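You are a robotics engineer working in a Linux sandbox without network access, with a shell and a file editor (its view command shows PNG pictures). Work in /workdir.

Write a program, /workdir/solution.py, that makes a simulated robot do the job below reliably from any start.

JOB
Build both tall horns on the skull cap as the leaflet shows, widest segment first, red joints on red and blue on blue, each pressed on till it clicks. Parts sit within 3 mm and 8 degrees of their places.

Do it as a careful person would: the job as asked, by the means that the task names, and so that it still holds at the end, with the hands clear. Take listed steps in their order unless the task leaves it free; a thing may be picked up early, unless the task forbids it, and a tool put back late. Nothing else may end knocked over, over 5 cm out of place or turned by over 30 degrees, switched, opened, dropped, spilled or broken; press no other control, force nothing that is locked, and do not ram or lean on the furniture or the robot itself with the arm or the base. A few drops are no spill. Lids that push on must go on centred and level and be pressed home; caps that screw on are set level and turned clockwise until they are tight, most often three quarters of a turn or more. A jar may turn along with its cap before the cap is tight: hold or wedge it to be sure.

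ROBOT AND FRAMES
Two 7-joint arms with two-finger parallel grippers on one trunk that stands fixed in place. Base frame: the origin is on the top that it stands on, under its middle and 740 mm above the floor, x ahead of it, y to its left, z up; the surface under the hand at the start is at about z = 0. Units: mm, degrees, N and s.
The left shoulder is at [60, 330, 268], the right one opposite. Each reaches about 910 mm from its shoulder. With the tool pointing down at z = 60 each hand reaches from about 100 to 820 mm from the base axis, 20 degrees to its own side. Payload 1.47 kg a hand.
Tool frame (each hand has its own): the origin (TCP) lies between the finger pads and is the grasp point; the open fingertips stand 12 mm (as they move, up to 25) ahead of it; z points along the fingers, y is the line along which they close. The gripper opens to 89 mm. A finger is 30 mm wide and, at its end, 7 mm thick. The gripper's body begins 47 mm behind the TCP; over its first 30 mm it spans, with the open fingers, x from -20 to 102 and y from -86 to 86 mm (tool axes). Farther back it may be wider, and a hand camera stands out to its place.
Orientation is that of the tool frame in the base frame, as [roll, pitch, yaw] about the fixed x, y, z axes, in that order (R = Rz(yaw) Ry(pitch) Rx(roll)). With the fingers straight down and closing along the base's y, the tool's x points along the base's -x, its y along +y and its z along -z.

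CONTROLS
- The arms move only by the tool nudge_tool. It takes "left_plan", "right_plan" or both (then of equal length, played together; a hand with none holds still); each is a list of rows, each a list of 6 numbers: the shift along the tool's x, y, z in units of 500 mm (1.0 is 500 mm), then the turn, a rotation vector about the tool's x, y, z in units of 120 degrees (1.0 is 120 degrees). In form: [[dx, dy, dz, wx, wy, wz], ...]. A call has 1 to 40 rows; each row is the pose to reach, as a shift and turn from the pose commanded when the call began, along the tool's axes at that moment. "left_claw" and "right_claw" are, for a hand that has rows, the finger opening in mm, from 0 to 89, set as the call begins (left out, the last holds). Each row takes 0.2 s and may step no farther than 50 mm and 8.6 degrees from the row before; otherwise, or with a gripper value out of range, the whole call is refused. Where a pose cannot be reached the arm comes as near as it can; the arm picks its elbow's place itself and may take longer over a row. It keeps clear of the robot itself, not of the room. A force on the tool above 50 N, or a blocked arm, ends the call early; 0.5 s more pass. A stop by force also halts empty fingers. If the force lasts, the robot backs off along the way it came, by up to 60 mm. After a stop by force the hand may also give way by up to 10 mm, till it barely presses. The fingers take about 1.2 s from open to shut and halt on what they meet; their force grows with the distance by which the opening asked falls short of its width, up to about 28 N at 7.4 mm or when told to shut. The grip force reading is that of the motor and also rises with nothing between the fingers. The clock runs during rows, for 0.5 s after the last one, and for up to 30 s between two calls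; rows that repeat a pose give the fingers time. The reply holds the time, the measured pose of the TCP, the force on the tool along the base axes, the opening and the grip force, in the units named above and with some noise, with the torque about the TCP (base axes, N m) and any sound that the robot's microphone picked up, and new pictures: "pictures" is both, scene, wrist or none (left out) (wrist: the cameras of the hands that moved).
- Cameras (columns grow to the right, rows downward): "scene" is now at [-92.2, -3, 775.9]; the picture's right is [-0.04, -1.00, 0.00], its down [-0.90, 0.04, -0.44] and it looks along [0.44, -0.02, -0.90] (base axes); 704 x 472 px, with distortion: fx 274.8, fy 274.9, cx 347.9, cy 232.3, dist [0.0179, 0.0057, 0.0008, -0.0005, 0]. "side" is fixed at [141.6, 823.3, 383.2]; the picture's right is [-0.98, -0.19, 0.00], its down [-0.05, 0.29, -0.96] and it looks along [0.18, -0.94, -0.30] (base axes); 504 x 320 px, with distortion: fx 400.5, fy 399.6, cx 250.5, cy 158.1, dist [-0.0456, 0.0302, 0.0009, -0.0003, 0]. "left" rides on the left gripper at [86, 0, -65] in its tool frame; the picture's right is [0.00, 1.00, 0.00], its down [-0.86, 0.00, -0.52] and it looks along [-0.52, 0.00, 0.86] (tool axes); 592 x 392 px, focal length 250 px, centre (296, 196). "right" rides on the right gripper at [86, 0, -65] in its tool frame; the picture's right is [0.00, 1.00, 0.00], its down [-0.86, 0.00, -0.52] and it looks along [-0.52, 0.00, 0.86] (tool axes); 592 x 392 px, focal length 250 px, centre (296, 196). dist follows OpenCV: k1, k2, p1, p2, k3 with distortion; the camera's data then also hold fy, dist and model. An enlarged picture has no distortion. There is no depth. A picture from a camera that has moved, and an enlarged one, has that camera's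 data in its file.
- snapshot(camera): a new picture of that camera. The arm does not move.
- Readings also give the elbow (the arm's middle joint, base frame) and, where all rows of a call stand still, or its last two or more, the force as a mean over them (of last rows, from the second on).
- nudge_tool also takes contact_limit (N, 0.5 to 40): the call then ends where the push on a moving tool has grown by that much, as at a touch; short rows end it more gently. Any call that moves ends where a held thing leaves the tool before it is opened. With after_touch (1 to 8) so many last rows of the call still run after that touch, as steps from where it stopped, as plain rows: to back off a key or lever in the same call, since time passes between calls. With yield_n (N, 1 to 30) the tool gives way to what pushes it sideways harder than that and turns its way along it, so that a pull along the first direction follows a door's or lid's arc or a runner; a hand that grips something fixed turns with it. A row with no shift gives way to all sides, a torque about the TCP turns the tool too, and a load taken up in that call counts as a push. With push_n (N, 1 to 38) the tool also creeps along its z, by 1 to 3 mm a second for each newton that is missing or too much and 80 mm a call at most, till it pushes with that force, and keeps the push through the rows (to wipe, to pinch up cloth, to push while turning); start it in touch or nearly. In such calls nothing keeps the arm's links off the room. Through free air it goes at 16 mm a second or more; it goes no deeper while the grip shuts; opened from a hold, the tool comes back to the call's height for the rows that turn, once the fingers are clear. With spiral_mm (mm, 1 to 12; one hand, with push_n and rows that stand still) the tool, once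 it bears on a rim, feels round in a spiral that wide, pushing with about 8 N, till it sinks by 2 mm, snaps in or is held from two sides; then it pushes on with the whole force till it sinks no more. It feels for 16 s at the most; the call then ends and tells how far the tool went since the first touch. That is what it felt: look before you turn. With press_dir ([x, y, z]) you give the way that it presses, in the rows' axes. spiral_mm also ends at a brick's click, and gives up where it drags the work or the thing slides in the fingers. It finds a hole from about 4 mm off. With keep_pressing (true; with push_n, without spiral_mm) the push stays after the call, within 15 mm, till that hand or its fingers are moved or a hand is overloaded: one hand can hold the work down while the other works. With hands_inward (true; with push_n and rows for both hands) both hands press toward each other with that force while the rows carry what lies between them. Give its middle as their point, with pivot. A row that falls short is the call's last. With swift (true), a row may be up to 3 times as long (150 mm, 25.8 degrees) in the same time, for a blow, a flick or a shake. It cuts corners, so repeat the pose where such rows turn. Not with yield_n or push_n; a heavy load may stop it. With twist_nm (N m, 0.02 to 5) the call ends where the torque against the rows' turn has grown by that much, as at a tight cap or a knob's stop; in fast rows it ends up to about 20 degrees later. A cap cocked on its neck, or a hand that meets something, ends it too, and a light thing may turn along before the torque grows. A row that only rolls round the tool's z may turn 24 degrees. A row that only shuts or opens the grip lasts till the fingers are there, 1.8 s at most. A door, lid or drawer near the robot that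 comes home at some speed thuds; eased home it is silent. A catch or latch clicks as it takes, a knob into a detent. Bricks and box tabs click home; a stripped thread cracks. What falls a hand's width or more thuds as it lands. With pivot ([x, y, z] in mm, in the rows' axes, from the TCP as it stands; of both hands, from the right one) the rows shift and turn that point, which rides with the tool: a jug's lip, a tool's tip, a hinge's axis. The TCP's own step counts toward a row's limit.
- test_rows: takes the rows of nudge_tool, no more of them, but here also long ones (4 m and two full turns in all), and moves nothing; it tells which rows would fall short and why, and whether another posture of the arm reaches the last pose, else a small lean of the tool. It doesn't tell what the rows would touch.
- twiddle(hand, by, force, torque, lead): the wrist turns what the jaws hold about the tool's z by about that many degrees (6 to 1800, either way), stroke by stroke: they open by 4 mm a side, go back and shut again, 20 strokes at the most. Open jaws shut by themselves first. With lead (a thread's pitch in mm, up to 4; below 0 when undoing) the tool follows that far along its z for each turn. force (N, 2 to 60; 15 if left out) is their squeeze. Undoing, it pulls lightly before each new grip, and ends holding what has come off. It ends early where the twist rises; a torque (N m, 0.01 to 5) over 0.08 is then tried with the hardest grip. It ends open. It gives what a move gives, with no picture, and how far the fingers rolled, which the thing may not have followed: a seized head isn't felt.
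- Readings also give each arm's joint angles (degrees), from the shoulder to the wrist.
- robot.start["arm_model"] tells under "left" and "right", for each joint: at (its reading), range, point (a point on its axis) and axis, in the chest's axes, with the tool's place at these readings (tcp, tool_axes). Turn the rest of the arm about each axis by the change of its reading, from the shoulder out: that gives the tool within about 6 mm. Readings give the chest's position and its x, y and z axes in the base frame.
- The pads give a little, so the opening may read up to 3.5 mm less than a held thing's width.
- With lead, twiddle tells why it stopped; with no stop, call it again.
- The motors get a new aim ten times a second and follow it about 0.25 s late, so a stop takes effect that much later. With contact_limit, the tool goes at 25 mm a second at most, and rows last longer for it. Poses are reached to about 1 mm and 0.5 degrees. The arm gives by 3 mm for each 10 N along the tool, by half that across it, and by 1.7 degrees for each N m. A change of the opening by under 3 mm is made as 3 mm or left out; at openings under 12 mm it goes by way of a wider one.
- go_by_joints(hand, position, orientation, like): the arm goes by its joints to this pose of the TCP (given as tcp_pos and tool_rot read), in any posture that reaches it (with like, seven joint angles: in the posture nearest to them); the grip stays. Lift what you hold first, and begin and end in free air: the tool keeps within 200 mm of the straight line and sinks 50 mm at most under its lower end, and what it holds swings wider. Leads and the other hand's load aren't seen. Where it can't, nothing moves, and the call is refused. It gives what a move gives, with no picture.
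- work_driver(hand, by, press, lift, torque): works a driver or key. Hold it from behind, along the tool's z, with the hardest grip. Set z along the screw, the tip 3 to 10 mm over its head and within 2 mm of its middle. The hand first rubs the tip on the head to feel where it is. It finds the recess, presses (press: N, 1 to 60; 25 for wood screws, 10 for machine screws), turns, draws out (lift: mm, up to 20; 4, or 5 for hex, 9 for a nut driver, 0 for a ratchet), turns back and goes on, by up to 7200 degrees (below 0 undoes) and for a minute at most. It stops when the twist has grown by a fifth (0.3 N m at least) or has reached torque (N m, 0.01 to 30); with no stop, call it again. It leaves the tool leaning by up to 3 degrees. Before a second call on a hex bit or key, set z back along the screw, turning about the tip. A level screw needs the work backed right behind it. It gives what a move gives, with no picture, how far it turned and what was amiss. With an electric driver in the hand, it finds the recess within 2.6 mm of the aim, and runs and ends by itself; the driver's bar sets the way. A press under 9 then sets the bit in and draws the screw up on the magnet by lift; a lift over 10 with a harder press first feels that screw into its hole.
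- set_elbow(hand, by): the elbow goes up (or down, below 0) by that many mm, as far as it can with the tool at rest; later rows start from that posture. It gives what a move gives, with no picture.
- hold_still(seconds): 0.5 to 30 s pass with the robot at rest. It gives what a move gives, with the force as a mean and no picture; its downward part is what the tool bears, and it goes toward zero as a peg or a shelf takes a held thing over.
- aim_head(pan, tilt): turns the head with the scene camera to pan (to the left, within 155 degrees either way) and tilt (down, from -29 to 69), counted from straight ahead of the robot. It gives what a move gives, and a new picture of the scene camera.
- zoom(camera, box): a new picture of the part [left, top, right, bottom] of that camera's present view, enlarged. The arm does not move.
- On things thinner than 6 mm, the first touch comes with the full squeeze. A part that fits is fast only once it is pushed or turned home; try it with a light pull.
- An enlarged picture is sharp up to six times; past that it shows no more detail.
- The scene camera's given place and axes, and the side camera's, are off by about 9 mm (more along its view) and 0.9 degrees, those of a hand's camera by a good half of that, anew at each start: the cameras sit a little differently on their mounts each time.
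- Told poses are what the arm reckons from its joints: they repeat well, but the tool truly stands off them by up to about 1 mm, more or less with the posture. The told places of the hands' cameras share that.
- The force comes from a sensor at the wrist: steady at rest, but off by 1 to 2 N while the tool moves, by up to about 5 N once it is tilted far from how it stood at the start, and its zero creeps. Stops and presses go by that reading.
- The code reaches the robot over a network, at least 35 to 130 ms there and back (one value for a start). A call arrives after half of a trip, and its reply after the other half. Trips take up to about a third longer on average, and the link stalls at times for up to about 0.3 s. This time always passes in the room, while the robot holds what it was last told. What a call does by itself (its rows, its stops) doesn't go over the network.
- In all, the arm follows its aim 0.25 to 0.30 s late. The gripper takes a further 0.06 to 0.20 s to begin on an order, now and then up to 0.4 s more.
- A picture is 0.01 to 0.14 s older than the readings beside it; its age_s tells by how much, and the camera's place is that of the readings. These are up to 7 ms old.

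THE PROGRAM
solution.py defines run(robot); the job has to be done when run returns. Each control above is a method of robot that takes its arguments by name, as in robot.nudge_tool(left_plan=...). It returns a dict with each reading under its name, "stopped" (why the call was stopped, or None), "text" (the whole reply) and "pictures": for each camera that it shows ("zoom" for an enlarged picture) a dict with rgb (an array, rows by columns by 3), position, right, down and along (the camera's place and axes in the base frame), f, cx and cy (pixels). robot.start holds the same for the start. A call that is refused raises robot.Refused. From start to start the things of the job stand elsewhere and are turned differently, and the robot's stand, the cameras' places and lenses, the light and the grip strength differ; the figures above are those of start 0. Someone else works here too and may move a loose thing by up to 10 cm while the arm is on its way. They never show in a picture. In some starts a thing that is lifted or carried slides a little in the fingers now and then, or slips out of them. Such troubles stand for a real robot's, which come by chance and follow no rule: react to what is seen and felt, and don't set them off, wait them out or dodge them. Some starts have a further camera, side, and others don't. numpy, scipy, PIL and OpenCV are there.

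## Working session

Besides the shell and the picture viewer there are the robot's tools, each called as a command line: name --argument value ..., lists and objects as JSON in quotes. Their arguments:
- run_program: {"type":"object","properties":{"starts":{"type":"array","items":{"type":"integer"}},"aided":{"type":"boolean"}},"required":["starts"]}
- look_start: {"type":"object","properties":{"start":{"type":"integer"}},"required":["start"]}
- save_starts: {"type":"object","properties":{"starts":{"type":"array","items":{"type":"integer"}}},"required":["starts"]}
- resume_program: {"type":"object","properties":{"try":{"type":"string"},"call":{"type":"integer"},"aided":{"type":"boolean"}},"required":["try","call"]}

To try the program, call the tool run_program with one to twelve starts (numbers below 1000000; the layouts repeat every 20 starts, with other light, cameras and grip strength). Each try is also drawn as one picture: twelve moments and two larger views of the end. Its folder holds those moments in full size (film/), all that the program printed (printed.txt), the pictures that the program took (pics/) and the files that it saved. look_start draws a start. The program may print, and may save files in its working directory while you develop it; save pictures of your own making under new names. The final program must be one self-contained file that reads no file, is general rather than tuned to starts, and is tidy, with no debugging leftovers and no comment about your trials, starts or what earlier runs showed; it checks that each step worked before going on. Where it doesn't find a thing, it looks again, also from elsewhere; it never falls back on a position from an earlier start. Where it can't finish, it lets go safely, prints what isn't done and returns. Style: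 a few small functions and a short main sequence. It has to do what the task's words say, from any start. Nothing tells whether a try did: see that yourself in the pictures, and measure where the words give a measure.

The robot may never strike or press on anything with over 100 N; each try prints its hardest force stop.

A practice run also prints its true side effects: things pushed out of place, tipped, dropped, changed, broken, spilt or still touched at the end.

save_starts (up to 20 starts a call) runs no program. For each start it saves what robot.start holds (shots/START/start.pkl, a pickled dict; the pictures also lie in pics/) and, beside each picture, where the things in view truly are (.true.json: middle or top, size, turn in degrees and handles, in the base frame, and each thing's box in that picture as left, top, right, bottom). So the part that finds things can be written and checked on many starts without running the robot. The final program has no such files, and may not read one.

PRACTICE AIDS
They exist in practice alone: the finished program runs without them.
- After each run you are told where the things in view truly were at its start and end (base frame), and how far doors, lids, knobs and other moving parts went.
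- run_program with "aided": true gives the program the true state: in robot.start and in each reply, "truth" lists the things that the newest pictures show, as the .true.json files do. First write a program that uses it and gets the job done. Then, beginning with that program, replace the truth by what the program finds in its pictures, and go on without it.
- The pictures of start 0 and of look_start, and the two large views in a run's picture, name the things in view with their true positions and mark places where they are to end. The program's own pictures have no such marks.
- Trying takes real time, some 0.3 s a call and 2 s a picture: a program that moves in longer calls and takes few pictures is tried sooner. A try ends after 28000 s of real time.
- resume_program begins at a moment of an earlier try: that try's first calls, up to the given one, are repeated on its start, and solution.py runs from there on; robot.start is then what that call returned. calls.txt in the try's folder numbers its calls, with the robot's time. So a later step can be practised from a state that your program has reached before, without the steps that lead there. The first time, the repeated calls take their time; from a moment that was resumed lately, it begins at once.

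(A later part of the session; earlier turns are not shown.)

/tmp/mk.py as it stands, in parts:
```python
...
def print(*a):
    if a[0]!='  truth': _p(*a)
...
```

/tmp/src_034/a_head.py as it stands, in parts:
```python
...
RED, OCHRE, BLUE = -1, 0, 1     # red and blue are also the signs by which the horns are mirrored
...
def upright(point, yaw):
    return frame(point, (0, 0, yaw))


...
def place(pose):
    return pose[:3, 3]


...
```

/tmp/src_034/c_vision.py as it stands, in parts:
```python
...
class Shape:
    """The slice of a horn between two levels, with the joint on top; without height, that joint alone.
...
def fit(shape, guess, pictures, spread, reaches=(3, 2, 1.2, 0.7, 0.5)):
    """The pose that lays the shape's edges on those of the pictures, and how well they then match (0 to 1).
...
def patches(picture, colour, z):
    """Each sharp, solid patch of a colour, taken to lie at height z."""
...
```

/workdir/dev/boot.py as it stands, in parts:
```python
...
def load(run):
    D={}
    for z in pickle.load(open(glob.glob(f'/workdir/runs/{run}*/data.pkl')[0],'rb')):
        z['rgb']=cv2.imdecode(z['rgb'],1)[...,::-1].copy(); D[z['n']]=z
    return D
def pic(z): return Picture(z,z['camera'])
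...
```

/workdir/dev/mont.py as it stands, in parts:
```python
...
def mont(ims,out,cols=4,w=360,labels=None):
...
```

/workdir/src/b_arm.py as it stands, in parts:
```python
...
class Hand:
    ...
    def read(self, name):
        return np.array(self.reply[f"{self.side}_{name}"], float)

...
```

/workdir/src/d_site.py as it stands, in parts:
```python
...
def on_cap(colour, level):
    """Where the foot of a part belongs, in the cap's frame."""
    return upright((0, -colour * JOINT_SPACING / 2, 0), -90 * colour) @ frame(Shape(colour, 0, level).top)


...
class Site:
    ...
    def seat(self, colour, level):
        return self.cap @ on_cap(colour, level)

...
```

run_program --starts '[1,2,3,4,5,6,7,8]' --aided true

```text
start 1: the program ran to its end; ended at 1003 s after 739 calls; force stops 0; side effects: none; picture: runs/040_start1/film.png
truly, at the start (base frame, mm): red-jointed horn segment middle [365.0, 230.0, 27.0], turned -81.0 degrees; red-jointed horn segment middle [274.0, 281.0, 27.0], turned -62.0 degrees; red-jointed horn segment middle [194.0, 164.0, 27.0], turned -71.0 degrees; red-jointed horn segment middle [363.0, 320.0, 26.0], turned -109.0 degrees; red-jointed horn segment middle [195.0, 254.0, 26.0], turned -104.0 degrees; red-jointed horn segment middle [361.0, 144.0, 26.0], turned -64.0 degrees; red-jointed horn tip middle [283.0, 183.0, 36.0], turned -125.0 degrees; blue-jointed horn segment middle [275.0, -300.0, 27.0], turned -67.0 degrees; blue-jointed horn segment middle [361.0, -161.0, 27.0], turned -69.0 degrees; blue-jointed horn segment middle [361.0, -339.0, 27.0], turned -92.0 degrees; blue-jointed horn segment middle [278.0, -210.0, 26.0], turned -104.0 degrees; blue-jointed horn segment middle [366.0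, -255.0, 26.0], turned -105.0 degrees; blue-jointed horn segment middle [194.0, -274.0, 26.0], turned -107.0 degrees; blue-jointed horn tip middle [200.0, -181.0, 36.0], turned -94.0 degrees; tall horn leaflet middle [544.0, -72.0, 133.0], turned -86.0 degrees; skull cap middle [260.0, -10.0, 37.0], turned -90.0 degrees
truly, at the end (base frame, mm): red-jointed horn segment middle [262.0, 36.0, 73.0], turned -89.0 degrees; red-jointed horn segment middle [262.0, 39.0, 100.0], turned -87.0 degrees; red-jointed horn segment middle [265.0, 47.0, 127.0], turned -90.0 degrees; red-jointed horn segment middle [269.0, 57.0, 153.0], turned -90.0 degrees; red-jointed horn segment middle [275.0, 70.0, 180.0], turned -90.0 degrees; red-jointed horn segment middle [282.0, 81.0, 207.0], turned -90.0 degrees; red-jointed horn tip middle [292.0, 88.0, 244.0], turned -89.0 degrees; blue-jointed horn segment middle [262.0, -56.0, 73.0], turned -90.0 degrees; blue-jointed horn segment middle [262.0, -60.0, 100.0], turned -92.0 degrees; blue-jointed horn segment middle [265.0, -67.0, 127.0], turned -90.0 degrees; blue-jointed horn segment middle [269.0, -78.0, 153.0], turned -90.0 degrees; blue-jointed horn segment middle [275.0, -91.0, 180.0], turned -90.0 degrees; blue-jointed horn segment middle [282.0, -101.0, 207.0], turned -90.0 degrees; blue-jointed horn tip middle [293.0, -109.0, 244.0], turned -91.0 degrees; bath lid middle [296.0, 500.0, 42.0], turned -90.0 degrees
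red segment 3: it has been moved; beginning anew
red tip: it has been moved; beginning anew
Both horns are built; every part has clicked.
calls 739 clock 1002.8

start 2: the program ran to its end; ended at 133 s after 137 calls; force stops 0; side effects: none; picture: runs/040_start2/film.png
truly, at the start (base frame, mm): red-jointed horn segment middle [365.0, 230.0, 27.0], turned -81.0 degrees; red-jointed horn segment middle [274.0, 281.0, 27.0], turned -62.0 degrees; red-jointed horn segment middle [194.0, 164.0, 27.0], turned -71.0 degrees; red-jointed horn segment middle [363.0, 320.0, 26.0], turned -109.0 degrees; red-jointed horn segment middle [195.0, 254.0, 26.0], turned -104.0 degrees; red-jointed horn segment middle [361.0, 144.0, 26.0], turned -64.0 degrees; red-jointed horn tip middle [283.0, 183.0, 36.0], turned -125.0 degrees; blue-jointed horn segment middle [275.0, -300.0, 27.0], turned -67.0 degrees; blue-jointed horn segment middle [361.0, -161.0, 27.0], turned -69.0 degrees; blue-jointed horn segment middle [361.0, -339.0, 27.0], turned -92.0 degrees; blue-jointed horn segment middle [278.0, -210.0, 26.0], turned -104.0 degrees; blue-jointed horn segment middle [366.0, -255.0, 26.0], turned -105.0 degrees; blue-jointed horn segment middle [194.0, -274.0, 26.0], turned -107.0 degrees; blue-jointed horn tip middle [200.0, -181.0, 36.0], turned -94.0 degrees; tall horn leaflet middle [552.0, -1.0, 133.0], turned -91.0 degrees; skull cap middle [260.0, -10.0, 37.0], turned -90.0 degrees
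truly, at the end (base frame, mm): red-jointed horn segment middle [365.0, 230.0, 27.0], turned -81.0 degrees; red-jointed horn segment middle [274.0, 281.0, 27.0], turned -62.0 degrees; red-jointed horn segment middle [194.0, 164.0, 27.0], turned -71.0 degrees; red-jointed horn segment middle [363.0, 320.0, 26.0], turned -109.0 degrees; red-jointed horn segment middle [195.0, 254.0, 26.0], turned -104.0 degrees; red-jointed horn segment middle [361.0, 144.0, 26.0], turned -64.0 degrees; red-jointed horn tip middle [283.0, 183.0, 36.0], turned -125.0 degrees; blue-jointed horn segment middle [275.0, -300.0, 27.0], turned -67.0 degrees; blue-jointed horn segment middle [361.0, -161.0, 27.0], turned -69.0 degrees; blue-jointed horn segment middle [361.0, -339.0, 27.0], turned -92.0 degrees; blue-jointed horn segment middle [278.0, -210.0, 26.0], turned -104.0 degrees; blue-jointed horn segment middle [366.0, -255.0, 26.0], turned -105.0 degrees; blue-jointed horn segment middle [194.0, -274.0, 26.0], turned -107.0 degrees; blue-jointed horn tip middle [200.0, -181.0, 36.0], turned -94.0 degrees; bath lid middle [296.0, 500.0, 42.0], turned -90.0 degrees
Stopped at the red segment 1: the right hand's views of the cap disagree. Not done: red segment 1, blue segment 1, red segment 2, blue segment 2, red segment 3, blue segment 3, red segment 4, blue segment 4, red segment 5, blue segment 5, red segment 6, blue segment 6, red tip, blue tip.
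calls 137 clock 133.2

start 3: the program ran to its end; ended at 935 s after 694 calls; force stops 0; side effects: none; picture: runs/040_start3/film.png
truly, at the start (base frame, mm): red-jointed horn segment middle [365.0, 230.0, 27.0], turned -81.0 degrees; red-jointed horn segment middle [274.0, 281.0, 27.0], turned -62.0 degrees; red-jointed horn segment middle [194.0, 164.0, 27.0], turned -71.0 degrees; red-jointed horn segment middle [363.0, 320.0, 26.0], turned -109.0 degrees; red-jointed horn segment middle [195.0, 254.0, 26.0], turned -104.0 degrees; red-jointed horn segment middle [361.0, 144.0, 26.0], turned -64.0 degrees; red-jointed horn tip middle [283.0, 183.0, 36.0], turned -125.0 degrees; blue-jointed horn segment middle [275.0, -300.0, 27.0], turned -67.0 degrees; blue-jointed horn segment middle [361.0, -161.0, 27.0], turned -69.0 degrees; blue-jointed horn segment middle [361.0, -339.0, 27.0], turned -92.0 degrees; blue-jointed horn segment middle [278.0, -210.0, 26.0], turned -104.0 degrees; blue-jointed horn segment middle [366.0, -255.0, 26.0], turned -105.0 degrees; blue-jointed horn segment middle [194.0, -274.0, 26.0], turned -107.0 degrees; blue-jointed horn tip middle [200.0, -181.0, 36.0], turned -94.0 degrees; tall horn leaflet middle [535.0, -26.0, 133.0], turned -87.0 degrees; skull cap middle [260.0, -10.0, 37.0], turned -90.0 degrees
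truly, at the end (base frame, mm): red-jointed horn segment middle [261.0, 36.0, 73.0], turned -91.0 degrees; red-jointed horn segment middle [262.0, 39.0, 100.0], turned -88.0 degrees; red-jointed horn segment middle [265.0, 46.0, 127.0], turned -90.0 degrees; red-jointed horn segment middle [269.0, 57.0, 153.0], turned -90.0 degrees; red-jointed horn segment middle [275.0, 70.0, 180.0], turned -92.0 degrees; red-jointed horn segment middle [282.0, 80.0, 207.0], turned -90.0 degrees; red-jointed horn tip middle [293.0, 87.0, 244.0], turned -89.0 degrees; blue-jointed horn segment middle [261.0, -57.0, 73.0], turned -90.0 degrees; blue-jointed horn segment middle [262.0, -60.0, 100.0], turned -91.0 degrees; blue-jointed horn segment middle [265.0, -67.0, 127.0], turned -90.0 degrees; blue-jointed horn segment middle [269.0, -78.0, 153.0], turned -91.0 degrees; blue-jointed horn segment middle [275.0, -91.0, 180.0], turned -90.0 degrees; blue-jointed horn segment middle [282.0, -101.0, 207.0], turned -89.0 degrees; blue-jointed horn tip middle [293.0, -109.0, 244.0], turned -91.0 degrees; bath lid middle [296.0, 500.0, 42.0], turned -90.0 degrees
Both horns are built; every part has clicked.
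calls 694 clock 935.1

start 4: the program ran to its end; ended at 1775 s after 1084 calls; force stops 0; side effects: none; picture: runs/040_start4/film.png
truly, at the start (base frame, mm): red-jointed horn segment middle [365.0, 230.0, 27.0], turned -81.0 degrees; red-jointed horn segment middle [274.0, 281.0, 27.0], turned -62.0 degrees; red-jointed horn segment middle [194.0, 164.0, 27.0], turned -71.0 degrees; red-jointed horn segment middle [363.0, 320.0, 26.0], turned -109.0 degrees; red-jointed horn segment middle [195.0, 254.0, 26.0], turned -104.0 degrees; red-jointed horn segment middle [361.0, 144.0, 26.0], turned -64.0 degrees; red-jointed horn tip middle [283.0, 183.0, 36.0], turned -125.0 degrees; blue-jointed horn segment middle [275.0, -300.0, 27.0], turned -67.0 degrees; blue-jointed horn segment middle [361.0, -161.0, 27.0], turned -69.0 degrees; blue-jointed horn segment middle [361.0, -339.0, 27.0], turned -92.0 degrees; blue-jointed horn segment middle [278.0, -210.0, 26.0], turned -104.0 degrees; blue-jointed horn segment middle [366.0, -255.0, 26.0], turned -105.0 degrees; blue-jointed horn segment middle [194.0, -274.0, 26.0], turned -107.0 degrees; blue-jointed horn tip middle [200.0, -181.0, 36.0], turned -94.0 degrees; tall horn leaflet middle [546.0, 111.0, 133.0], turned -93.0 degrees; skull cap middle [260.0, -10.0, 37.0], turned -90.0 degrees
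truly, at the end (base frame, mm): red-jointed horn segment middle [261.0, 36.0, 73.0], turned -90.0 degrees; red-jointed horn segment middle [262.0, 39.0, 100.0], turned -88.0 degrees; red-jointed horn segment middle [265.0, 46.0, 127.0], turned -91.0 degrees; red-jointed horn segment middle [269.0, 57.0, 153.0], turned -90.0 degrees; red-jointed horn segment middle [275.0, 70.0, 180.0], turned -89.0 degrees; red-jointed horn segment middle [282.0, 80.0, 207.0], turned -90.0 degrees; red-jointed horn tip middle [387.0, 260.0, 22.0], turned -110.0 degrees; blue-jointed horn segment middle [261.0, -57.0, 73.0], turned -91.0 degrees; blue-jointed horn segment middle [262.0, -60.0, 100.0], turned -91.0 degrees; blue-jointed horn segment middle [265.0, -67.0, 127.0], turned -90.0 degrees; blue-jointed horn segment middle [269.0, -78.0, 153.0], turned -90.0 degrees; blue-jointed horn segment middle [275.0, -91.0, 180.0], turned -90.0 degrees; blue-jointed horn segment middle [282.0, -101.0, 207.0], turned -89.0 degrees; blue-jointed horn tip middle [201.0, -182.0, 36.0], turned -94.0 degrees; bath lid middle [296.0, 500.0, 42.0], turned -90.0 degrees
red tip: it slipped out of the fingers; beginning anew
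red tip: it has been moved; beginning anew
red tip: it is not to be found; beginning anew
red tip: it is not to be found; beginning anew
red tip: it has been moved; beginning anew
red tip: it has been moved; beginning anew
Stopped at the red tip: it could not be brought to its place. Not done: red tip, blue tip.
calls 1084 clock 1774.6

start 5: the program ran to its end; ended at 1013 s after 740 calls; force stops 0; side effects: none; picture: runs/040_start5/film.png
truly, at the start (base frame, mm): red-jointed horn segment middle [365.0, 230.0, 27.0], turned -81.0 degrees; red-jointed horn segment middle [274.0, 281.0, 27.0], turned -62.0 degrees; red-jointed horn segment middle [194.0, 164.0, 27.0], turned -71.0 degrees; red-jointed horn segment middle [363.0, 320.0, 26.0], turned -109.0 degrees; red-jointed horn segment middle [195.0, 254.0, 26.0], turned -104.0 degrees; red-jointed horn segment middle [361.0, 144.0, 26.0], turned -64.0 degrees; red-jointed horn tip middle [283.0, 183.0, 36.0], turned -125.0 degrees; blue-jointed horn segment middle [275.0, -300.0, 27.0], turned -67.0 degrees; blue-jointed horn segment middle [361.0, -161.0, 27.0], turned -69.0 degrees; blue-jointed horn segment middle [361.0, -339.0, 27.0], turned -92.0 degrees; blue-jointed horn segment middle [278.0, -210.0, 26.0], turned -104.0 degrees; blue-jointed horn segment middle [366.0, -255.0, 26.0], turned -105.0 degrees; blue-jointed horn segment middle [194.0, -274.0, 26.0], turned -107.0 degrees; blue-jointed horn tip middle [200.0, -181.0, 36.0], turned -94.0 degrees; tall horn leaflet middle [559.0, 46.0, 133.0], turned -90.0 degrees; skull cap middle [260.0, -10.0, 37.0], turned -90.0 degrees
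truly, at the end (base frame, mm): red-jointed horn segment middle [262.0, 36.0, 73.0], turned -90.0 degrees; red-jointed horn segment middle [262.0, 39.0, 100.0], turned -90.0 degrees; red-jointed horn segment middle [265.0, 46.0, 127.0], turned -90.0 degrees; red-jointed horn segment middle [269.0, 57.0, 153.0], turned -91.0 degrees; red-jointed horn segment middle [275.0, 70.0, 180.0], turned -91.0 degrees; red-jointed horn segment middle [282.0, 80.0, 207.0], turned -91.0 degrees; red-jointed horn tip middle [293.0, 87.0, 244.0], turned -90.0 degrees; blue-jointed horn segment middle [262.0, -57.0, 73.0], turned -90.0 degrees; blue-jointed horn segment middle [262.0, -60.0, 100.0], turned -90.0 degrees; blue-jointed horn segment middle [265.0, -67.0, 127.0], turned -91.0 degrees; blue-jointed horn segment middle [269.0, -78.0, 153.0], turned -88.0 degrees; blue-jointed horn segment middle [275.0, -91.0, 180.0], turned -91.0 degrees; blue-jointed horn segment middle [282.0, -101.0, 207.0], turned -90.0 degrees; blue-jointed horn tip middle [293.0, -109.0, 244.0], turned -91.0 degrees; bath lid middle [296.0, 500.0, 42.0], turned -90.0 degrees
red segment 3: it has been moved; beginning anew
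Both horns are built; every part has clicked.
calls 740 clock 1013.4

start 6: the program ran to its end; ended at 137 s after 137 calls; force stops 0; side effects: none; picture: runs/040_start6/film.png
truly, at the start (base frame, mm): red-jointed horn segment middle [365.0, 230.0, 27.0], turned -81.0 degrees; red-jointed horn segment middle [274.0, 281.0, 27.0], turned -62.0 degrees; red-jointed horn segment middle [194.0, 164.0, 27.0], turned -71.0 degrees; red-jointed horn segment middle [363.0, 320.0, 26.0], turned -109.0 degrees; red-jointed horn segment middle [195.0, 254.0, 26.0], turned -104.0 degrees; red-jointed horn segment middle [361.0, 144.0, 26.0], turned -64.0 degrees; red-jointed horn tip middle [283.0, 183.0, 36.0], turned -125.0 degrees; blue-jointed horn segment middle [275.0, -300.0, 27.0], turned -67.0 degrees; blue-jointed horn segment middle [361.0, -161.0, 27.0], turned -69.0 degrees; blue-jointed horn segment middle [361.0, -339.0, 27.0], turned -92.0 degrees; blue-jointed horn segment middle [278.0, -210.0, 26.0], turned -104.0 degrees; blue-jointed horn segment middle [366.0, -255.0, 26.0], turned -105.0 degrees; blue-jointed horn segment middle [194.0, -274.0, 26.0], turned -107.0 degrees; blue-jointed horn tip middle [200.0, -181.0, 36.0], turned -94.0 degrees; tall horn leaflet middle [540.0, 82.0, 133.0], turned -90.0 degrees; skull cap middle [260.0, -10.0, 37.0], turned -90.0 degrees
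truly, at the end (base frame, mm): red-jointed horn segment middle [365.0, 230.0, 27.0], turned -81.0 degrees; red-jointed horn segment middle [274.0, 281.0, 27.0], turned -62.0 degrees; red-jointed horn segment middle [194.0, 164.0, 27.0], turned -71.0 degrees; red-jointed horn segment middle [363.0, 320.0, 26.0], turned -109.0 degrees; red-jointed horn segment middle [195.0, 254.0, 26.0], turned -104.0 degrees; red-jointed horn segment middle [361.0, 144.0, 26.0], turned -64.0 degrees; red-jointed horn tip middle [283.0, 183.0, 36.0], turned -125.0 degrees; blue-jointed horn segment middle [275.0, -300.0, 27.0], turned -67.0 degrees; blue-jointed horn segment middle [361.0, -161.0, 27.0], turned -69.0 degrees; blue-jointed horn segment middle [361.0, -339.0, 27.0], turned -92.0 degrees; blue-jointed horn segment middle [278.0, -210.0, 26.0], turned -104.0 degrees; blue-jointed horn segment middle [366.0, -255.0, 26.0], turned -105.0 degrees; blue-jointed horn segment middle [194.0, -274.0, 26.0], turned -107.0 degrees; blue-jointed horn tip middle [200.0, -181.0, 36.0], turned -94.0 degrees; bath lid middle [296.0, 500.0, 42.0], turned -90.0 degrees
Stopped at the red segment 1: the right hand's views of the cap disagree. Not done: red segment 1, blue segment 1, red segment 2, blue segment 2, red segment 3, blue segment 3, red segment 4, blue segment 4, red segment 5, blue segment 5, red segment 6, blue segment 6, red tip, blue tip.
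calls 137 clock 137.3

start 7: the program ran to its end; ended at 883 s after 681 calls; force stops 0; side effects: none; picture: runs/040_start7/film.png
truly, at the start (base frame, mm): red-jointed horn segment middle [415.0, 130.0, 27.0], turned -81.0 degrees; red-jointed horn segment middle [324.0, 181.0, 27.0], turned -62.0 degrees; red-jointed horn segment middle [244.0, 64.0, 27.0], turned -71.0 degrees; red-jointed horn segment middle [413.0, 219.0, 26.0], turned -109.0 degrees; red-jointed horn segment middle [245.0, 154.0, 26.0], turned -104.0 degrees; red-jointed horn segment middle [411.0, 44.0, 26.0], turned -64.0 degrees; red-jointed horn tip middle [333.0, 83.0, 36.0], turned -125.0 degrees; blue-jointed horn segment middle [325.0, -400.0, 27.0], turned -68.0 degrees; blue-jointed horn segment middle [411.0, -261.0, 27.0], turned -69.0 degrees; blue-jointed horn segment middle [411.0, -439.0, 27.0], turned -92.0 degrees; blue-jointed horn segment middle [328.0, -310.0, 26.0], turned -104.0 degrees; blue-jointed horn segment middle [416.0, -355.0, 26.0], turned -106.0 degrees; blue-jointed horn segment middle [243.0, -374.0, 26.0], turned -107.0 degrees; blue-jointed horn tip middle [250.0, -281.0, 36.0], turned -94.0 degrees; skull cap middle [310.0, -110.0, 37.0], turned -90.0 degrees; tall horn leaflet middle [606.0, -103.0, 133.0], turned -93.0 degrees
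truly, at the end (base frame, mm): red-jointed horn segment middle [312.0, -64.0, 73.0], turned -90.0 degrees; red-jointed horn segment middle [312.0, -61.0, 100.0], turned -88.0 degrees; red-jointed horn segment middle [315.0, -53.0, 127.0], turned -91.0 degrees; red-jointed horn segment middle [319.0, -43.0, 153.0], turned -90.0 degrees; red-jointed horn segment middle [325.0, -30.0, 180.0], turned -91.0 degrees; red-jointed horn segment middle [332.0, -20.0, 207.0], turned -91.0 degrees; red-jointed horn tip middle [343.0, -13.0, 244.0], turned -90.0 degrees; blue-jointed horn segment middle [312.0, -156.0, 73.0], turned -90.0 degrees; blue-jointed horn segment middle [312.0, -160.0, 100.0], turned -91.0 degrees; blue-jointed horn segment middle [315.0, -167.0, 127.0], turned -90.0 degrees; blue-jointed horn segment middle [319.0, -178.0, 153.0], turned -91.0 degrees; blue-jointed horn segment middle [325.0, -191.0, 180.0], turned -89.0 degrees; blue-jointed horn segment middle [332.0, -201.0, 207.0], turned -89.0 degrees; blue-jointed horn tip middle [251.0, -281.0, 36.0], turned -94.0 degrees; bath lid middle [346.0, 400.0, 42.0], turned -90.0 degrees; white pellet cup middle [235.0, 410.0, 39.0], turned -90.0 degrees
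blue tip: no hand has room there; beginning anew
blue tip: no hand has room there; beginning anew
blue tip: no hand has room there; beginning anew
blue tip: no hand has room there; beginning anew
blue tip: no hand has room there; beginning anew
blue tip: no hand has room there; beginning anew
Stopped at the blue tip: it could not be brought to its place. Not done: blue tip.
calls 681 clock 882.9

start 8: the program ran to its end; ended at 984 s after 750 calls; force stops 0; side effects: none; picture: runs/040_start8/film.png
truly, at the start (base frame, mm): red-jointed horn segment middle [415.0, 180.0, 27.0], turned -81.0 degrees; red-jointed horn segment middle [324.0, 231.0, 27.0], turned -62.0 degrees; red-jointed horn segment middle [244.0, 114.0, 27.0], turned -71.0 degrees; red-jointed horn segment middle [413.0, 270.0, 26.0], turned -109.0 degrees; red-jointed horn segment middle [245.0, 204.0, 26.0], turned -104.0 degrees; red-jointed horn segment middle [411.0, 94.0, 26.0], turned -64.0 degrees; red-jointed horn tip middle [333.0, 133.0, 36.0], turned -125.0 degrees; blue-jointed horn segment middle [325.0, -350.0, 27.0], turned -67.0 degrees; blue-jointed horn segment middle [411.0, -211.0, 27.0], turned -69.0 degrees; blue-jointed horn segment middle [411.0, -389.0, 27.0], turned -92.0 degrees; blue-jointed horn segment middle [328.0, -260.0, 26.0], turned -104.0 degrees; blue-jointed horn segment middle [416.0, -305.0, 26.0], turned -105.0 degrees; blue-jointed horn segment middle [244.0, -324.0, 26.0], turned -107.0 degrees; blue-jointed horn tip middle [250.0, -231.0, 36.0], turned -94.0 degrees; tall horn leaflet middle [592.0, 15.0, 133.0], turned -91.0 degrees; skull cap middle [310.0, -60.0, 37.0], turned -90.0 degrees
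truly, at the end (base frame, mm): red-jointed horn segment middle [312.0, -14.0, 73.0], turned -90.0 degrees; red-jointed horn segment middle [312.0, -11.0, 100.0], turned -88.0 degrees; red-jointed horn segment middle [315.0, -3.0, 127.0], turned -89.0 degrees; red-jointed horn segment middle [319.0, 8.0, 153.0], turned -90.0 degrees; red-jointed horn segment middle [325.0, 20.0, 180.0], turned -89.0 degrees; red-jointed horn segment middle [332.0, 31.0, 207.0], turned -90.0 degrees; red-jointed horn tip middle [344.0, 39.0, 244.0], turned -89.0 degrees; blue-jointed horn segment middle [312.0, -106.0, 73.0], turned -90.0 degrees; blue-jointed horn segment middle [312.0, -110.0, 100.0], turned -90.0 degrees; blue-jointed horn segment middle [315.0, -117.0, 127.0], turned -89.0 degrees; blue-jointed horn segment middle [319.0, -128.0, 153.0], turned -91.0 degrees; blue-jointed horn segment middle [325.0, -140.0, 180.0], turned -90.0 degrees; blue-jointed horn segment middle [332.0, -151.0, 207.0], turned -90.0 degrees; blue-jointed horn tip middle [343.0, -158.0, 244.0], turned -90.0 degrees; skull cap middle [312.0, -60.0, 37.0], turned -90.0 degrees; tall horn board middle [331.0, -60.0, 5.0], turned -90.0 degrees
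red segment 3: it slipped out of the fingers; beginning anew
red segment 6: the left arm finds no clear way; beginning anew
Both horns are built; every part has clicked.
calls 750 clock 983.9
```

```bash
cd /workdir; for s in 2 6; do head -2 runs/040_start$s/notes.txt; done; echo; for s in 1 3 4 5 7 8; do echo "== $s"; grep "calibrated" runs/040_start$s/notes.txt; grep SNAP runs/040_start$s/notes.txt | sed -E 's/.*\[.*, .*, (.*)\] \[.*/\1/' | tr '\n' ' '; echo; grep -c "pressed home" runs/040_start$s/notes.txt; grep "sits" runs/040_start$s/notes.txt | tail -2 | cut -c1-160; done; echo; grep -B7 -A3 "slipped" runs/040_start4/notes.txt runs/040_start8/notes.txt | cut -c12-200; grep -B5 -A2 "TROUBLE" runs/040_start1/notes.txt | cut -c1-200
```

```text
[37] calibrated [ 2.8  1.6  0.6  0.   0.2  1.4 17.  -4.5 -1.7 -0.8] 6 0.20 
[70] calibrated [ 2.   1.9 -0.2  0.1  0.4  0.5 17.  -4.2 -0.8  0.1] 6 0.16 
[37] calibrated [  0.2  -2.4  -5.    0.4  -0.1  -0.2 -11.4  36.3  -1.7   0.2] 6 0.12 
[70] calibrated [ -3.9   0.3  -1.2   0.2  -0.1  -0.3 -16.6  40.5  -2.8   0.3] 6 0.13 

== 1
[36] calibrated [ -0.8  -3.2 -12.6   0.2  -0.2  -0.3  12.7   5.   -0.6   0.7] 14 0.14 
[71] calibrated [ 1.4  3.6 -0.   0.6 -0.5  0.5 -0.5 -0.2 -0.5 -0.1] 14 0.85 
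24.8 25.6 19.4 29.3 23.0 17.1 19.8 25.5 17.8 23.9 18.3 19.7 18.9 17.1 
1
[691] sits [-0.  -0.3  0. ] [-0.  -0.   2.3] 0.55 | true [292.0, 88.0, 244.0] yaw err -0.9 tilt 0 z [217.0, 271.0]
[738] sits [ 0.4  0.2  0. ] [-0.   0.  -0.1] 0.52 | true [293.0, -109.0, 244.0] yaw err 1.1 tilt 0 z [217.0, 271.0]
== 3
[37] calibrated [ 0.4  4.2 -8.7 -0.5  0.4  0.3 -4.5  9.6 -0.7 -0.5] 14 0.32 
[72] calibrated [ 2.   0.1 -0.4  0.1 -0.3  0.1  0.2  0.4  0.3  0.1] 14 0.31 
27.2 23.9 32.3 22.2 21.5 28.2 18.8 20.8 25.3 19.4 22.8 19.5 26.5 24.5 
0
[645] sits [-0.  -0.4 -0. ] [ 0.1  0.   0.9] 0.56 | true [293.0, 87.0, 244.0] yaw err -1.0 tilt 0 z [217.0, 271.0]
[693] sits [-0.  -0.1  0. ] [-0.   0.  -1.2] 0.51 | true [293.0, -109.0, 244.0] yaw err 1.0 tilt 1 z [217.0, 271.0]
== 4
[35] calibrated [-1.9  1.8  6.2  0.2  0.4 -0.2  4.8  1.4 -0.9  0.3] 14 0.22 
[70] calibrated [ 0.2 -1.9 -7.9  0.   0.3 -0.4  0.7  0.   0.1  0.1] 14 0.55 
26.0 29.6 25.4 21.4 21.0 21.1 23.5 16.1 25.3 24.4 24.1 24.4 
0
[559] sits [ 0.1 -0.  -0. ] [-0.  -0.  -1.1] 0.45 | true [282.0, 80.0, 207.0] yaw err 0.1 tilt 0 z [190.0, 225.0]
[599] sits [-0.4  0.3 -0. ] [-0.  0. -1.] 0.48 | true [282.0, -101.0, 207.0] yaw err -0.8 tilt 0 z [190.0, 225.0]
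== 5
[36] calibrated [  3.2   0.1 -12.6   0.2   0.2  -0.7   3.9  -6.7  -0.3  -0.3] 14 1.23 
[69] calibrated [  3.6   0.2 -11.9   0.3   0.1  -0.7   4.   -6.7  -0.9  -0.4] 14 1.18 
[104] calibrated [ 0.2  0.   1.5  0.2 -0.2  0.4  0.1  0.4 -0.1  0. ] 14 0.25 
27.4 22.4 21.7 25.8 20.8 21.2 18.3 16.8 14.1 17.3 13.9 23.7 24.6 22.3 
0
[689] sits [-0.3 -0.2  0. ] [ 0.   0.   0.2] 0.63 | true [293.0, 87.0, 244.0] yaw err -0.1 tilt 0 z [217.0, 271.0]
[738] sits [ 0.3  0.2 -0. ] [-0.1  0.  -2.4] 0.52 | true [293.0, -109.0, 244.0] yaw err 0.9 tilt 1 z [217.0, 271.0]
== 7
[35] calibrated [-4.7 -0.7 -0.8 -0.   0.1  0.3  3.9  7.5 -1.4 -0.9] 14 0.97 
[70] calibrated [-1.7  0.5 -1.7  0.3  0.2 -0.2 -1.  -0.5  0.6 -0. ] 14 1.14 
22.0 22.2 28.1 26.1 28.6 24.9 17.9 24.0 14.3 15.0 24.6 21.2 16.3 
0
[579] sits [-0.5  0.4 -0. ] [ 0.  -0.  -0.7] 0.48 | true [332.0, -201.0, 207.0] yaw err -1.1 tilt 0 z [190.0, 225.0]
[631] sits [-0.  -0.2  0. ] [-0.  -0.   1.2] 0.58 | true [343.0, -13.0, 244.0] yaw err -0.1 tilt 0 z [217.0, 271.0]
== 8
[36] calibrated [ 0.7  2.9 -4.1  0.3  0.5 -0.   4.7 -1.6 -1.  -0. ] 14 0.15 
[71] calibrated [-2.  -4.2  0.  -0.3 -0.  -0.1  0.7 -0.2  0.9 -0.2] 14 0.28 
20.2 18.3 18.3 17.7 23.0 15.6 27.7 18.8 21.0 22.0 23.2 17.5 21.7 23.8 
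0
[698] sits [-0.2 -0.2  0. ] [ 0.  -0.  -2.6] 0.48 | true [345.0, 39.0, 244.0] yaw err -1.0 tilt 7 z [215.0, 273.0]
[750] sits [ 0.2  0.3  0.1] [-0.   0.   0.3] 0.58 | true [343.0, -158.0, 244.0] yaw err 0.0 tilt 2 z [216.0, 271.0]

art4/notes.txt-[606] way left (0, 0, -1) 
art4/notes.txt-[610] pick left high [ 278.9  184.4    9.3] 57.73 0.59 0.59 | true [284.0, 182.0, 36.0] yaw err 2.7 tilt 0 z [9.0, 63.0]
art4/notes.txt-[612] pick left close [ 279.   184.6    9.3] 56.57 0.50 0.57 | true [284.0, 182.0, 36.0] yaw err 1.6 tilt 0 z [9.0, 63.0]
art4/notes.txt-[615] pick left between the fingers [ 279.1  184.8    9.3] 56.07 0.53 0.59 | true [284.0, 182.0, 36.0] yaw err 1.1 tilt 0 z [9.0, 63.0]
art4/notes.txt-[618]   in hand [ 0.1  0.2 -0. ] [ 0.  0.  0.] 0.62 | true [284.0, 182.0, 116.0] yaw err 0.1 tilt 0 z [89.0, 143.0]
art4/notes.txt-[618]   in hand [ 0.1  0.3 -0. ] [ 0.5  0.2  0.4] 0.63 | true [284.0, 182.0, 116.0] yaw err 0.5 tilt 0 z [89.0, 143.0]
art4/notes.txt-[620] EVENT ['heard: thud', 'stopped (left hand): the held thing left the tool; the commanded pose is now the measured one']
art4/notes.txt:[622] TROUBLE it slipped out of the fingers 
art4/notes.txt-[629] joint [-0.9  0.9  0. ] [-0.  0.  0.] 0.62 
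art4/notes.txt-[634] joint [ 1.  -3.3 -0. ] [ 0. -0. -0.] 0.71 
art4/notes.txt-[634] follow [ 1.1 -0.3  0. ] -0.57 

art8/notes.txt-[238] way left (16, 90, 1) 
art8/notes.txt-[242] pick left high [ 245.8  109.9    9.5] 110.46 0.57 0.58 | true [245.0, 114.0, 27.0] yaw err 1.5 tilt 0 z [9.0, 45.0]
art8/notes.txt-[244] pick left close [ 245.8  110.1    9.3] 110.16 0.55 0.63 | true [245.0, 114.0, 27.0] yaw err 1.2 tilt 0 z [9.0, 45.0]
art8/notes.txt-[247] pick left between the fingers [ 245.7  110.2    9.2] 109.72 0.56 0.67 | true [245.0, 114.0, 27.0] yaw err 0.7 tilt 0 z [9.0, 45.0]
art8/notes.txt-[249] EVENT ['stopped in row 6 (left hand): the held thing left the tool; the commanded pose is now the measured one']
art8/notes.txt-[250]   in hand [-1.   0.3 -0.1] [-0. -0. -0.] 0.12 | true [223.0, 121.0, 27.0] yaw err -4.3 tilt 0 z [9.0, 45.0]
art8/notes.txt-[250]   in hand [-0.6 -0.6 -7.5] [10.5  0.4 -1.3] 0.23 | true [223.0, 121.0, 27.0] yaw err -5.6 tilt 0 z [9.0, 45.0]
art8/notes.txt:[252] TROUBLE it slipped out of the fingers 
art8/notes.txt-[259] joint [ 0.1  0.6 -0. ] [-0.  -0.   0.4] 0.71 
art8/notes.txt-[262] joint [ 0.1 -0.3 -0. ] [ 0.  -0.   0.1] 0.77 
art8/notes.txt-[262] follow [-0.2  0.1  0. ] 0.27 
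[258] PART 2 -1 
[265] locate [ 194.9  169.9   36. ] 19.01 18.39 [ 195.6  158.9    8.7] 109.70 0.66 
[265] way left (16, 135, -1) 
[269] pick left high [ 195.8  159.8    8.7] 109.58 0.61 0.61 | true [195.0, 164.0, 27.0] yaw err 0.6 tilt 0 z [9.0, 45.0]
[271] pick left close [ 195.7  159.9    8.8] 109.46 0.32 0.03 | true [269.0, 143.0, 27.0] yaw err 6.5 tilt 0 z [9.0, 45.0]
[271] TROUBLE it has been moved 
[279] joint [ 0.1  0.1 -0. ] [-0.   0.   0.2] 0.71 
[283] joint [ 0.3  0.1  0. ] [ 0.  -0.  -0.3] 0.71 
--
[624] locate [ 279.5  181.6   36. ] 16.28 12.73 [ 279.7  184.     8.9] 55.12 0.60 
[624] way left (0, 0, 1) 
[628] pick left high [ 278.7  184.     8.9] 55.80 0.68 0.69 | true [284.0, 183.0, 36.0] yaw err 0.8 tilt 0 z [9.0, 63.0]
[630] pick left close [ 278.6  184.1    9. ] 55.81 0.59 0.68 | true [284.0, 183.0, 36.0] yaw err 0.8 tilt 0 z [9.0, 63.0]
[633] pick left between the fingers [ 278.6  184.1    9. ] 55.83 0.44 0.15 | true [284.0, 183.0, 36.0] yaw err 0.8 tilt 0 z [9.0, 63.0]
[633] TROUBLE it has been moved 
[641] joint [ 0.2  2.2 -0. ] [-0. -0. -0.] 0.71 
[646] joint [ 0.  -2.5  0. ] [ 0. -0. -0.] 0.66 
```

```bash
cd /workdir && cat > /tmp/b4.py <<'E'
exec(open('/workdir/dev/boot.py').read())
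ims=[];L=[]
for s in (2,6):
    D=load(f'040_start{s}'); N=sorted(D)[:18]
    for n in N[:2]+N[4:14]: ims.append(D[n]['rgb']); L.append(f'{s}:{n}')
mont(ims,'/tmp/m.png',cols=6,w=300,labels=L)
E
python /tmp/b4.py
```

```text
(no output)
```

View /tmp/m.png

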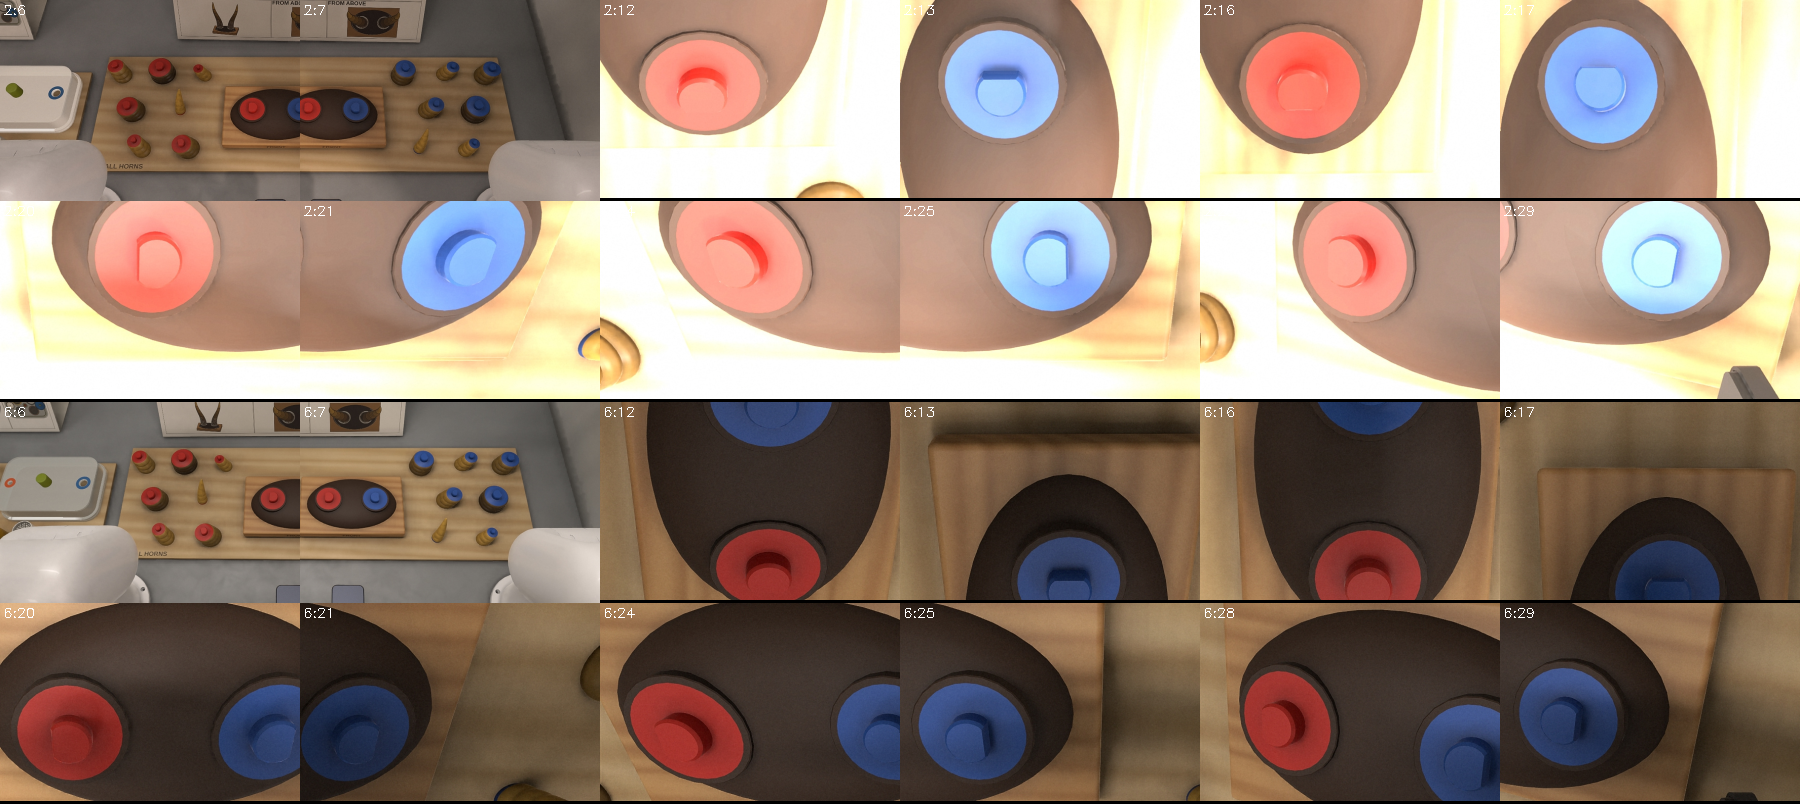

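```bash
cd /workdir && cat > /tmp/b5.py <<'E'
exec(open('/workdir/dev/boot.py').read())
for s,caps in ((2,(260.5,-10)),(5,(260.5,-10)),(7,(310.5,-110))):
    D=load(f'040_start{s}'); N=[n for n in sorted(D) if 9<n<38 and D[n]['camera'][2,3]<600]
    cap=upright((*caps,55.4),0)
    for i,n in enumerate(N):
        colour=(RED,BLUE)[i%2]; p=pic(D[n]); joint=Shape(colour,0,0); seat=cap@on_cap(colour,0); eye=place(p.camera)
        P=sorted(patches(p,colour,55.4),key=lambda p:-p.radius); out=''
        for patch in P[:1]:
            g=seat.copy(); g[:3,3]=eye+(patch.middle-eye)*joint.face/patch.radius
            f,m=fit(joint,g,[p],(5,5,10,.3,.3,5)); out=f'{patch.radius:.1f} {patch.sharpness:.3f} {place(f)-place(seat)} {m:.2f}'
        f,m=fit(joint,seat,[p],(5,5,10,.3,.3,5),(9,6,4,3,2,1.2,.7,.5))
        print(s,n,colour,out,'| direct',place(f)-place(seat),round(m,2))
E
python /tmp/b5.py
```

```text
2 12 -1 24.1 0.063 [ 2.69 -1.92 -0.57] 0.46 | direct [ 3.78 -0.67 11.07] 0.21
2 13 1 24.0 0.130 [ 2.95 -1.47 -1.31] 0.53 | direct [ 2.95 -1.47 -1.31] 0.53
2 16 -1 24.2 0.115 [ 2.21 -1.84  0.02] 0.59 | direct [ 2.22 -1.83 -0.01] 0.59
2 17 1 24.1 0.171 [ 2.92 -1.56 -0.65] 0.83 | direct [ 2.92 -1.55 -0.64] 0.83
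2 20 -1  | direct [ 0.26  3.3  -1.7 ] 0.5
2 21 1  | direct [1.62 0.98 7.99] 0.13
2 24 -1  | direct [ 0.41  2.92 -0.28] 0.47
2 25 1  | direct [ 0.43  3.43 -1.74] 0.56
2 28 -1  | direct [0.17 3.12 0.7 ] 0.47
2 29 1  | direct [ 0.45  3.49 -0.58] 0.66
2 32 -1  | direct [ 0.97  2.31 -2.19] 0.58
2 33 1  | direct [ 1.26 -1.6   7.16] 0.15
2 36 -1 24.0 0.088 [-4.42  1.33 -1.41] 0.53 | direct [-4.41  1.31 -1.46] 0.53
2 37 1 23.9 0.187 [-4.08  1.   -1.86] 0.64 | direct [-4.07  1.37  6.13] 0.26
5 11 -1 23.3 0.189 [ 4.21  6.51 -9.48] 0.47 | direct [ 3.29 -1.29 10.36] 0.23
5 12 1 23.2 0.176 [  3.09   6.72 -10.13] 0.53 | direct [ 3.07  6.51 -9.61] 0.52
5 15 -1 22.7 0.199 [  3.9    2.5  -11.84] 0.66 | direct [ 1.65 -5.53 26.69] 0.18
5 16 1 22.7 0.193 [  2.8    2.59 -11.98] 0.83 | direct [  2.8    2.6  -11.89] 0.83
5 19 -1 22.9 0.196 [-6.28  4.34 -6.1 ] 0.40 | direct [-5.83  4.41 -5.14] 0.41
5 20 1 23.0 0.169 [-8.97  3.37 -9.9 ] 0.71 | direct [-0.26  6.85  9.56] 0.18
5 23 -1 22.8 0.205 [ -6.42   2.96 -10.5 ] 0.59 | direct [ 1.63 -4.11 15.08] 0.14
5 24 1 22.9 0.194 [ -7.47   3.04 -10.08] 0.68 | direct [-5.24  1.95 -4.73] 0.51
5 27 -1 23.0 0.200 [-4.66  6.74 -9.77] 0.57 | direct [-4.53  6.48 -9.32] 0.55
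5 28 1 23.0 0.188 [-5.57  6.85 -9.72] 0.62 | direct [-5.51  6.84 -9.53] 0.62
5 31 -1 22.7 0.188 [ -3.82  -0.33 -12.35] 0.56 | direct [ -3.77  -0.31 -12.19] 0.55
5 32 1 22.7 0.210 [ -5.13  -0.25 -12.39] 0.72 | direct [ 0.72  4.55 10.83] 0.14
5 35 -1 22.7 0.210 [ -3.83  -7.23 -10.2 ] 0.47 | direct [-3.84 -6.96 -9.49] 0.46
5 36 1 22.8 0.199 [-5.   -7.25 -9.75] 0.47 | direct [-4.4  -1.51  3.01] 0.25
7 10 -1 24.1 0.208 [-5.03  1.09 -1.1 ] 0.49 | direct [-4.49 -1.12 10.62] 0.21
7 11 1 24.0 0.177 [-4.71  0.99 -1.31] 0.51 | direct [-4.71  0.96 -1.25] 0.51
7 14 -1 24.0 0.196 [-5.43  0.94 -1.43] 0.74 | direct [-5.42  0.93 -1.41] 0.74
7 15 1 23.9 0.189 [-5.02  0.93 -1.6 ] 0.84 | direct [-5.02  0.93 -1.59] 0.84
7 18 -1 24.0 0.198 [-0.18 -3.27  2.09] 0.48 | direct [-0.1  -3.27  2.3 ] 0.48
7 19 1 24.0 0.236 [-1.18 -4.21 -1.52] 0.73 | direct [-1.14 -4.13 -1.4 ] 0.73
7 22 -1 24.1 0.213 [-2.01 -4.13 -0.94] 0.61 | direct [ 1.45 -4.9  13.21] 0.13
7 23 1 24.0 0.201 [-1.76 -4.05 -1.23] 0.57 | direct [-1.75 -4.05 -1.22] 0.56
7 26 -1 23.8 0.204 [-1.   -3.98 -2.85] 0.60 | direct [ 1.84 -4.13 12.58] 0.1
7 27 1 23.8 0.194 [-0.73 -3.93 -3.14] 0.58 | direct [-0.73 -3.93 -3.11] 0.59
7 30 -1 24.2 0.189 [-2.03 -4.2  -0.04] 0.72 | direct [-2.02 -4.19 -0.02] 0.72
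7 31 1 24.2 0.235 [-1.79 -4.17 -0.11] 0.73 | direct [-1.76 -4.11  0.  ] 0.72
7 34 -1 24.0 0.204 [ 3.78 -0.79 -1.14] 0.57 | direct [ 3.78 -0.78 -1.12] 0.57
7 35 1 24.1 0.236 [ 4.08 -0.72 -0.72] 0.49 | direct [ 3.67  1.77 10.06] 0.25
```

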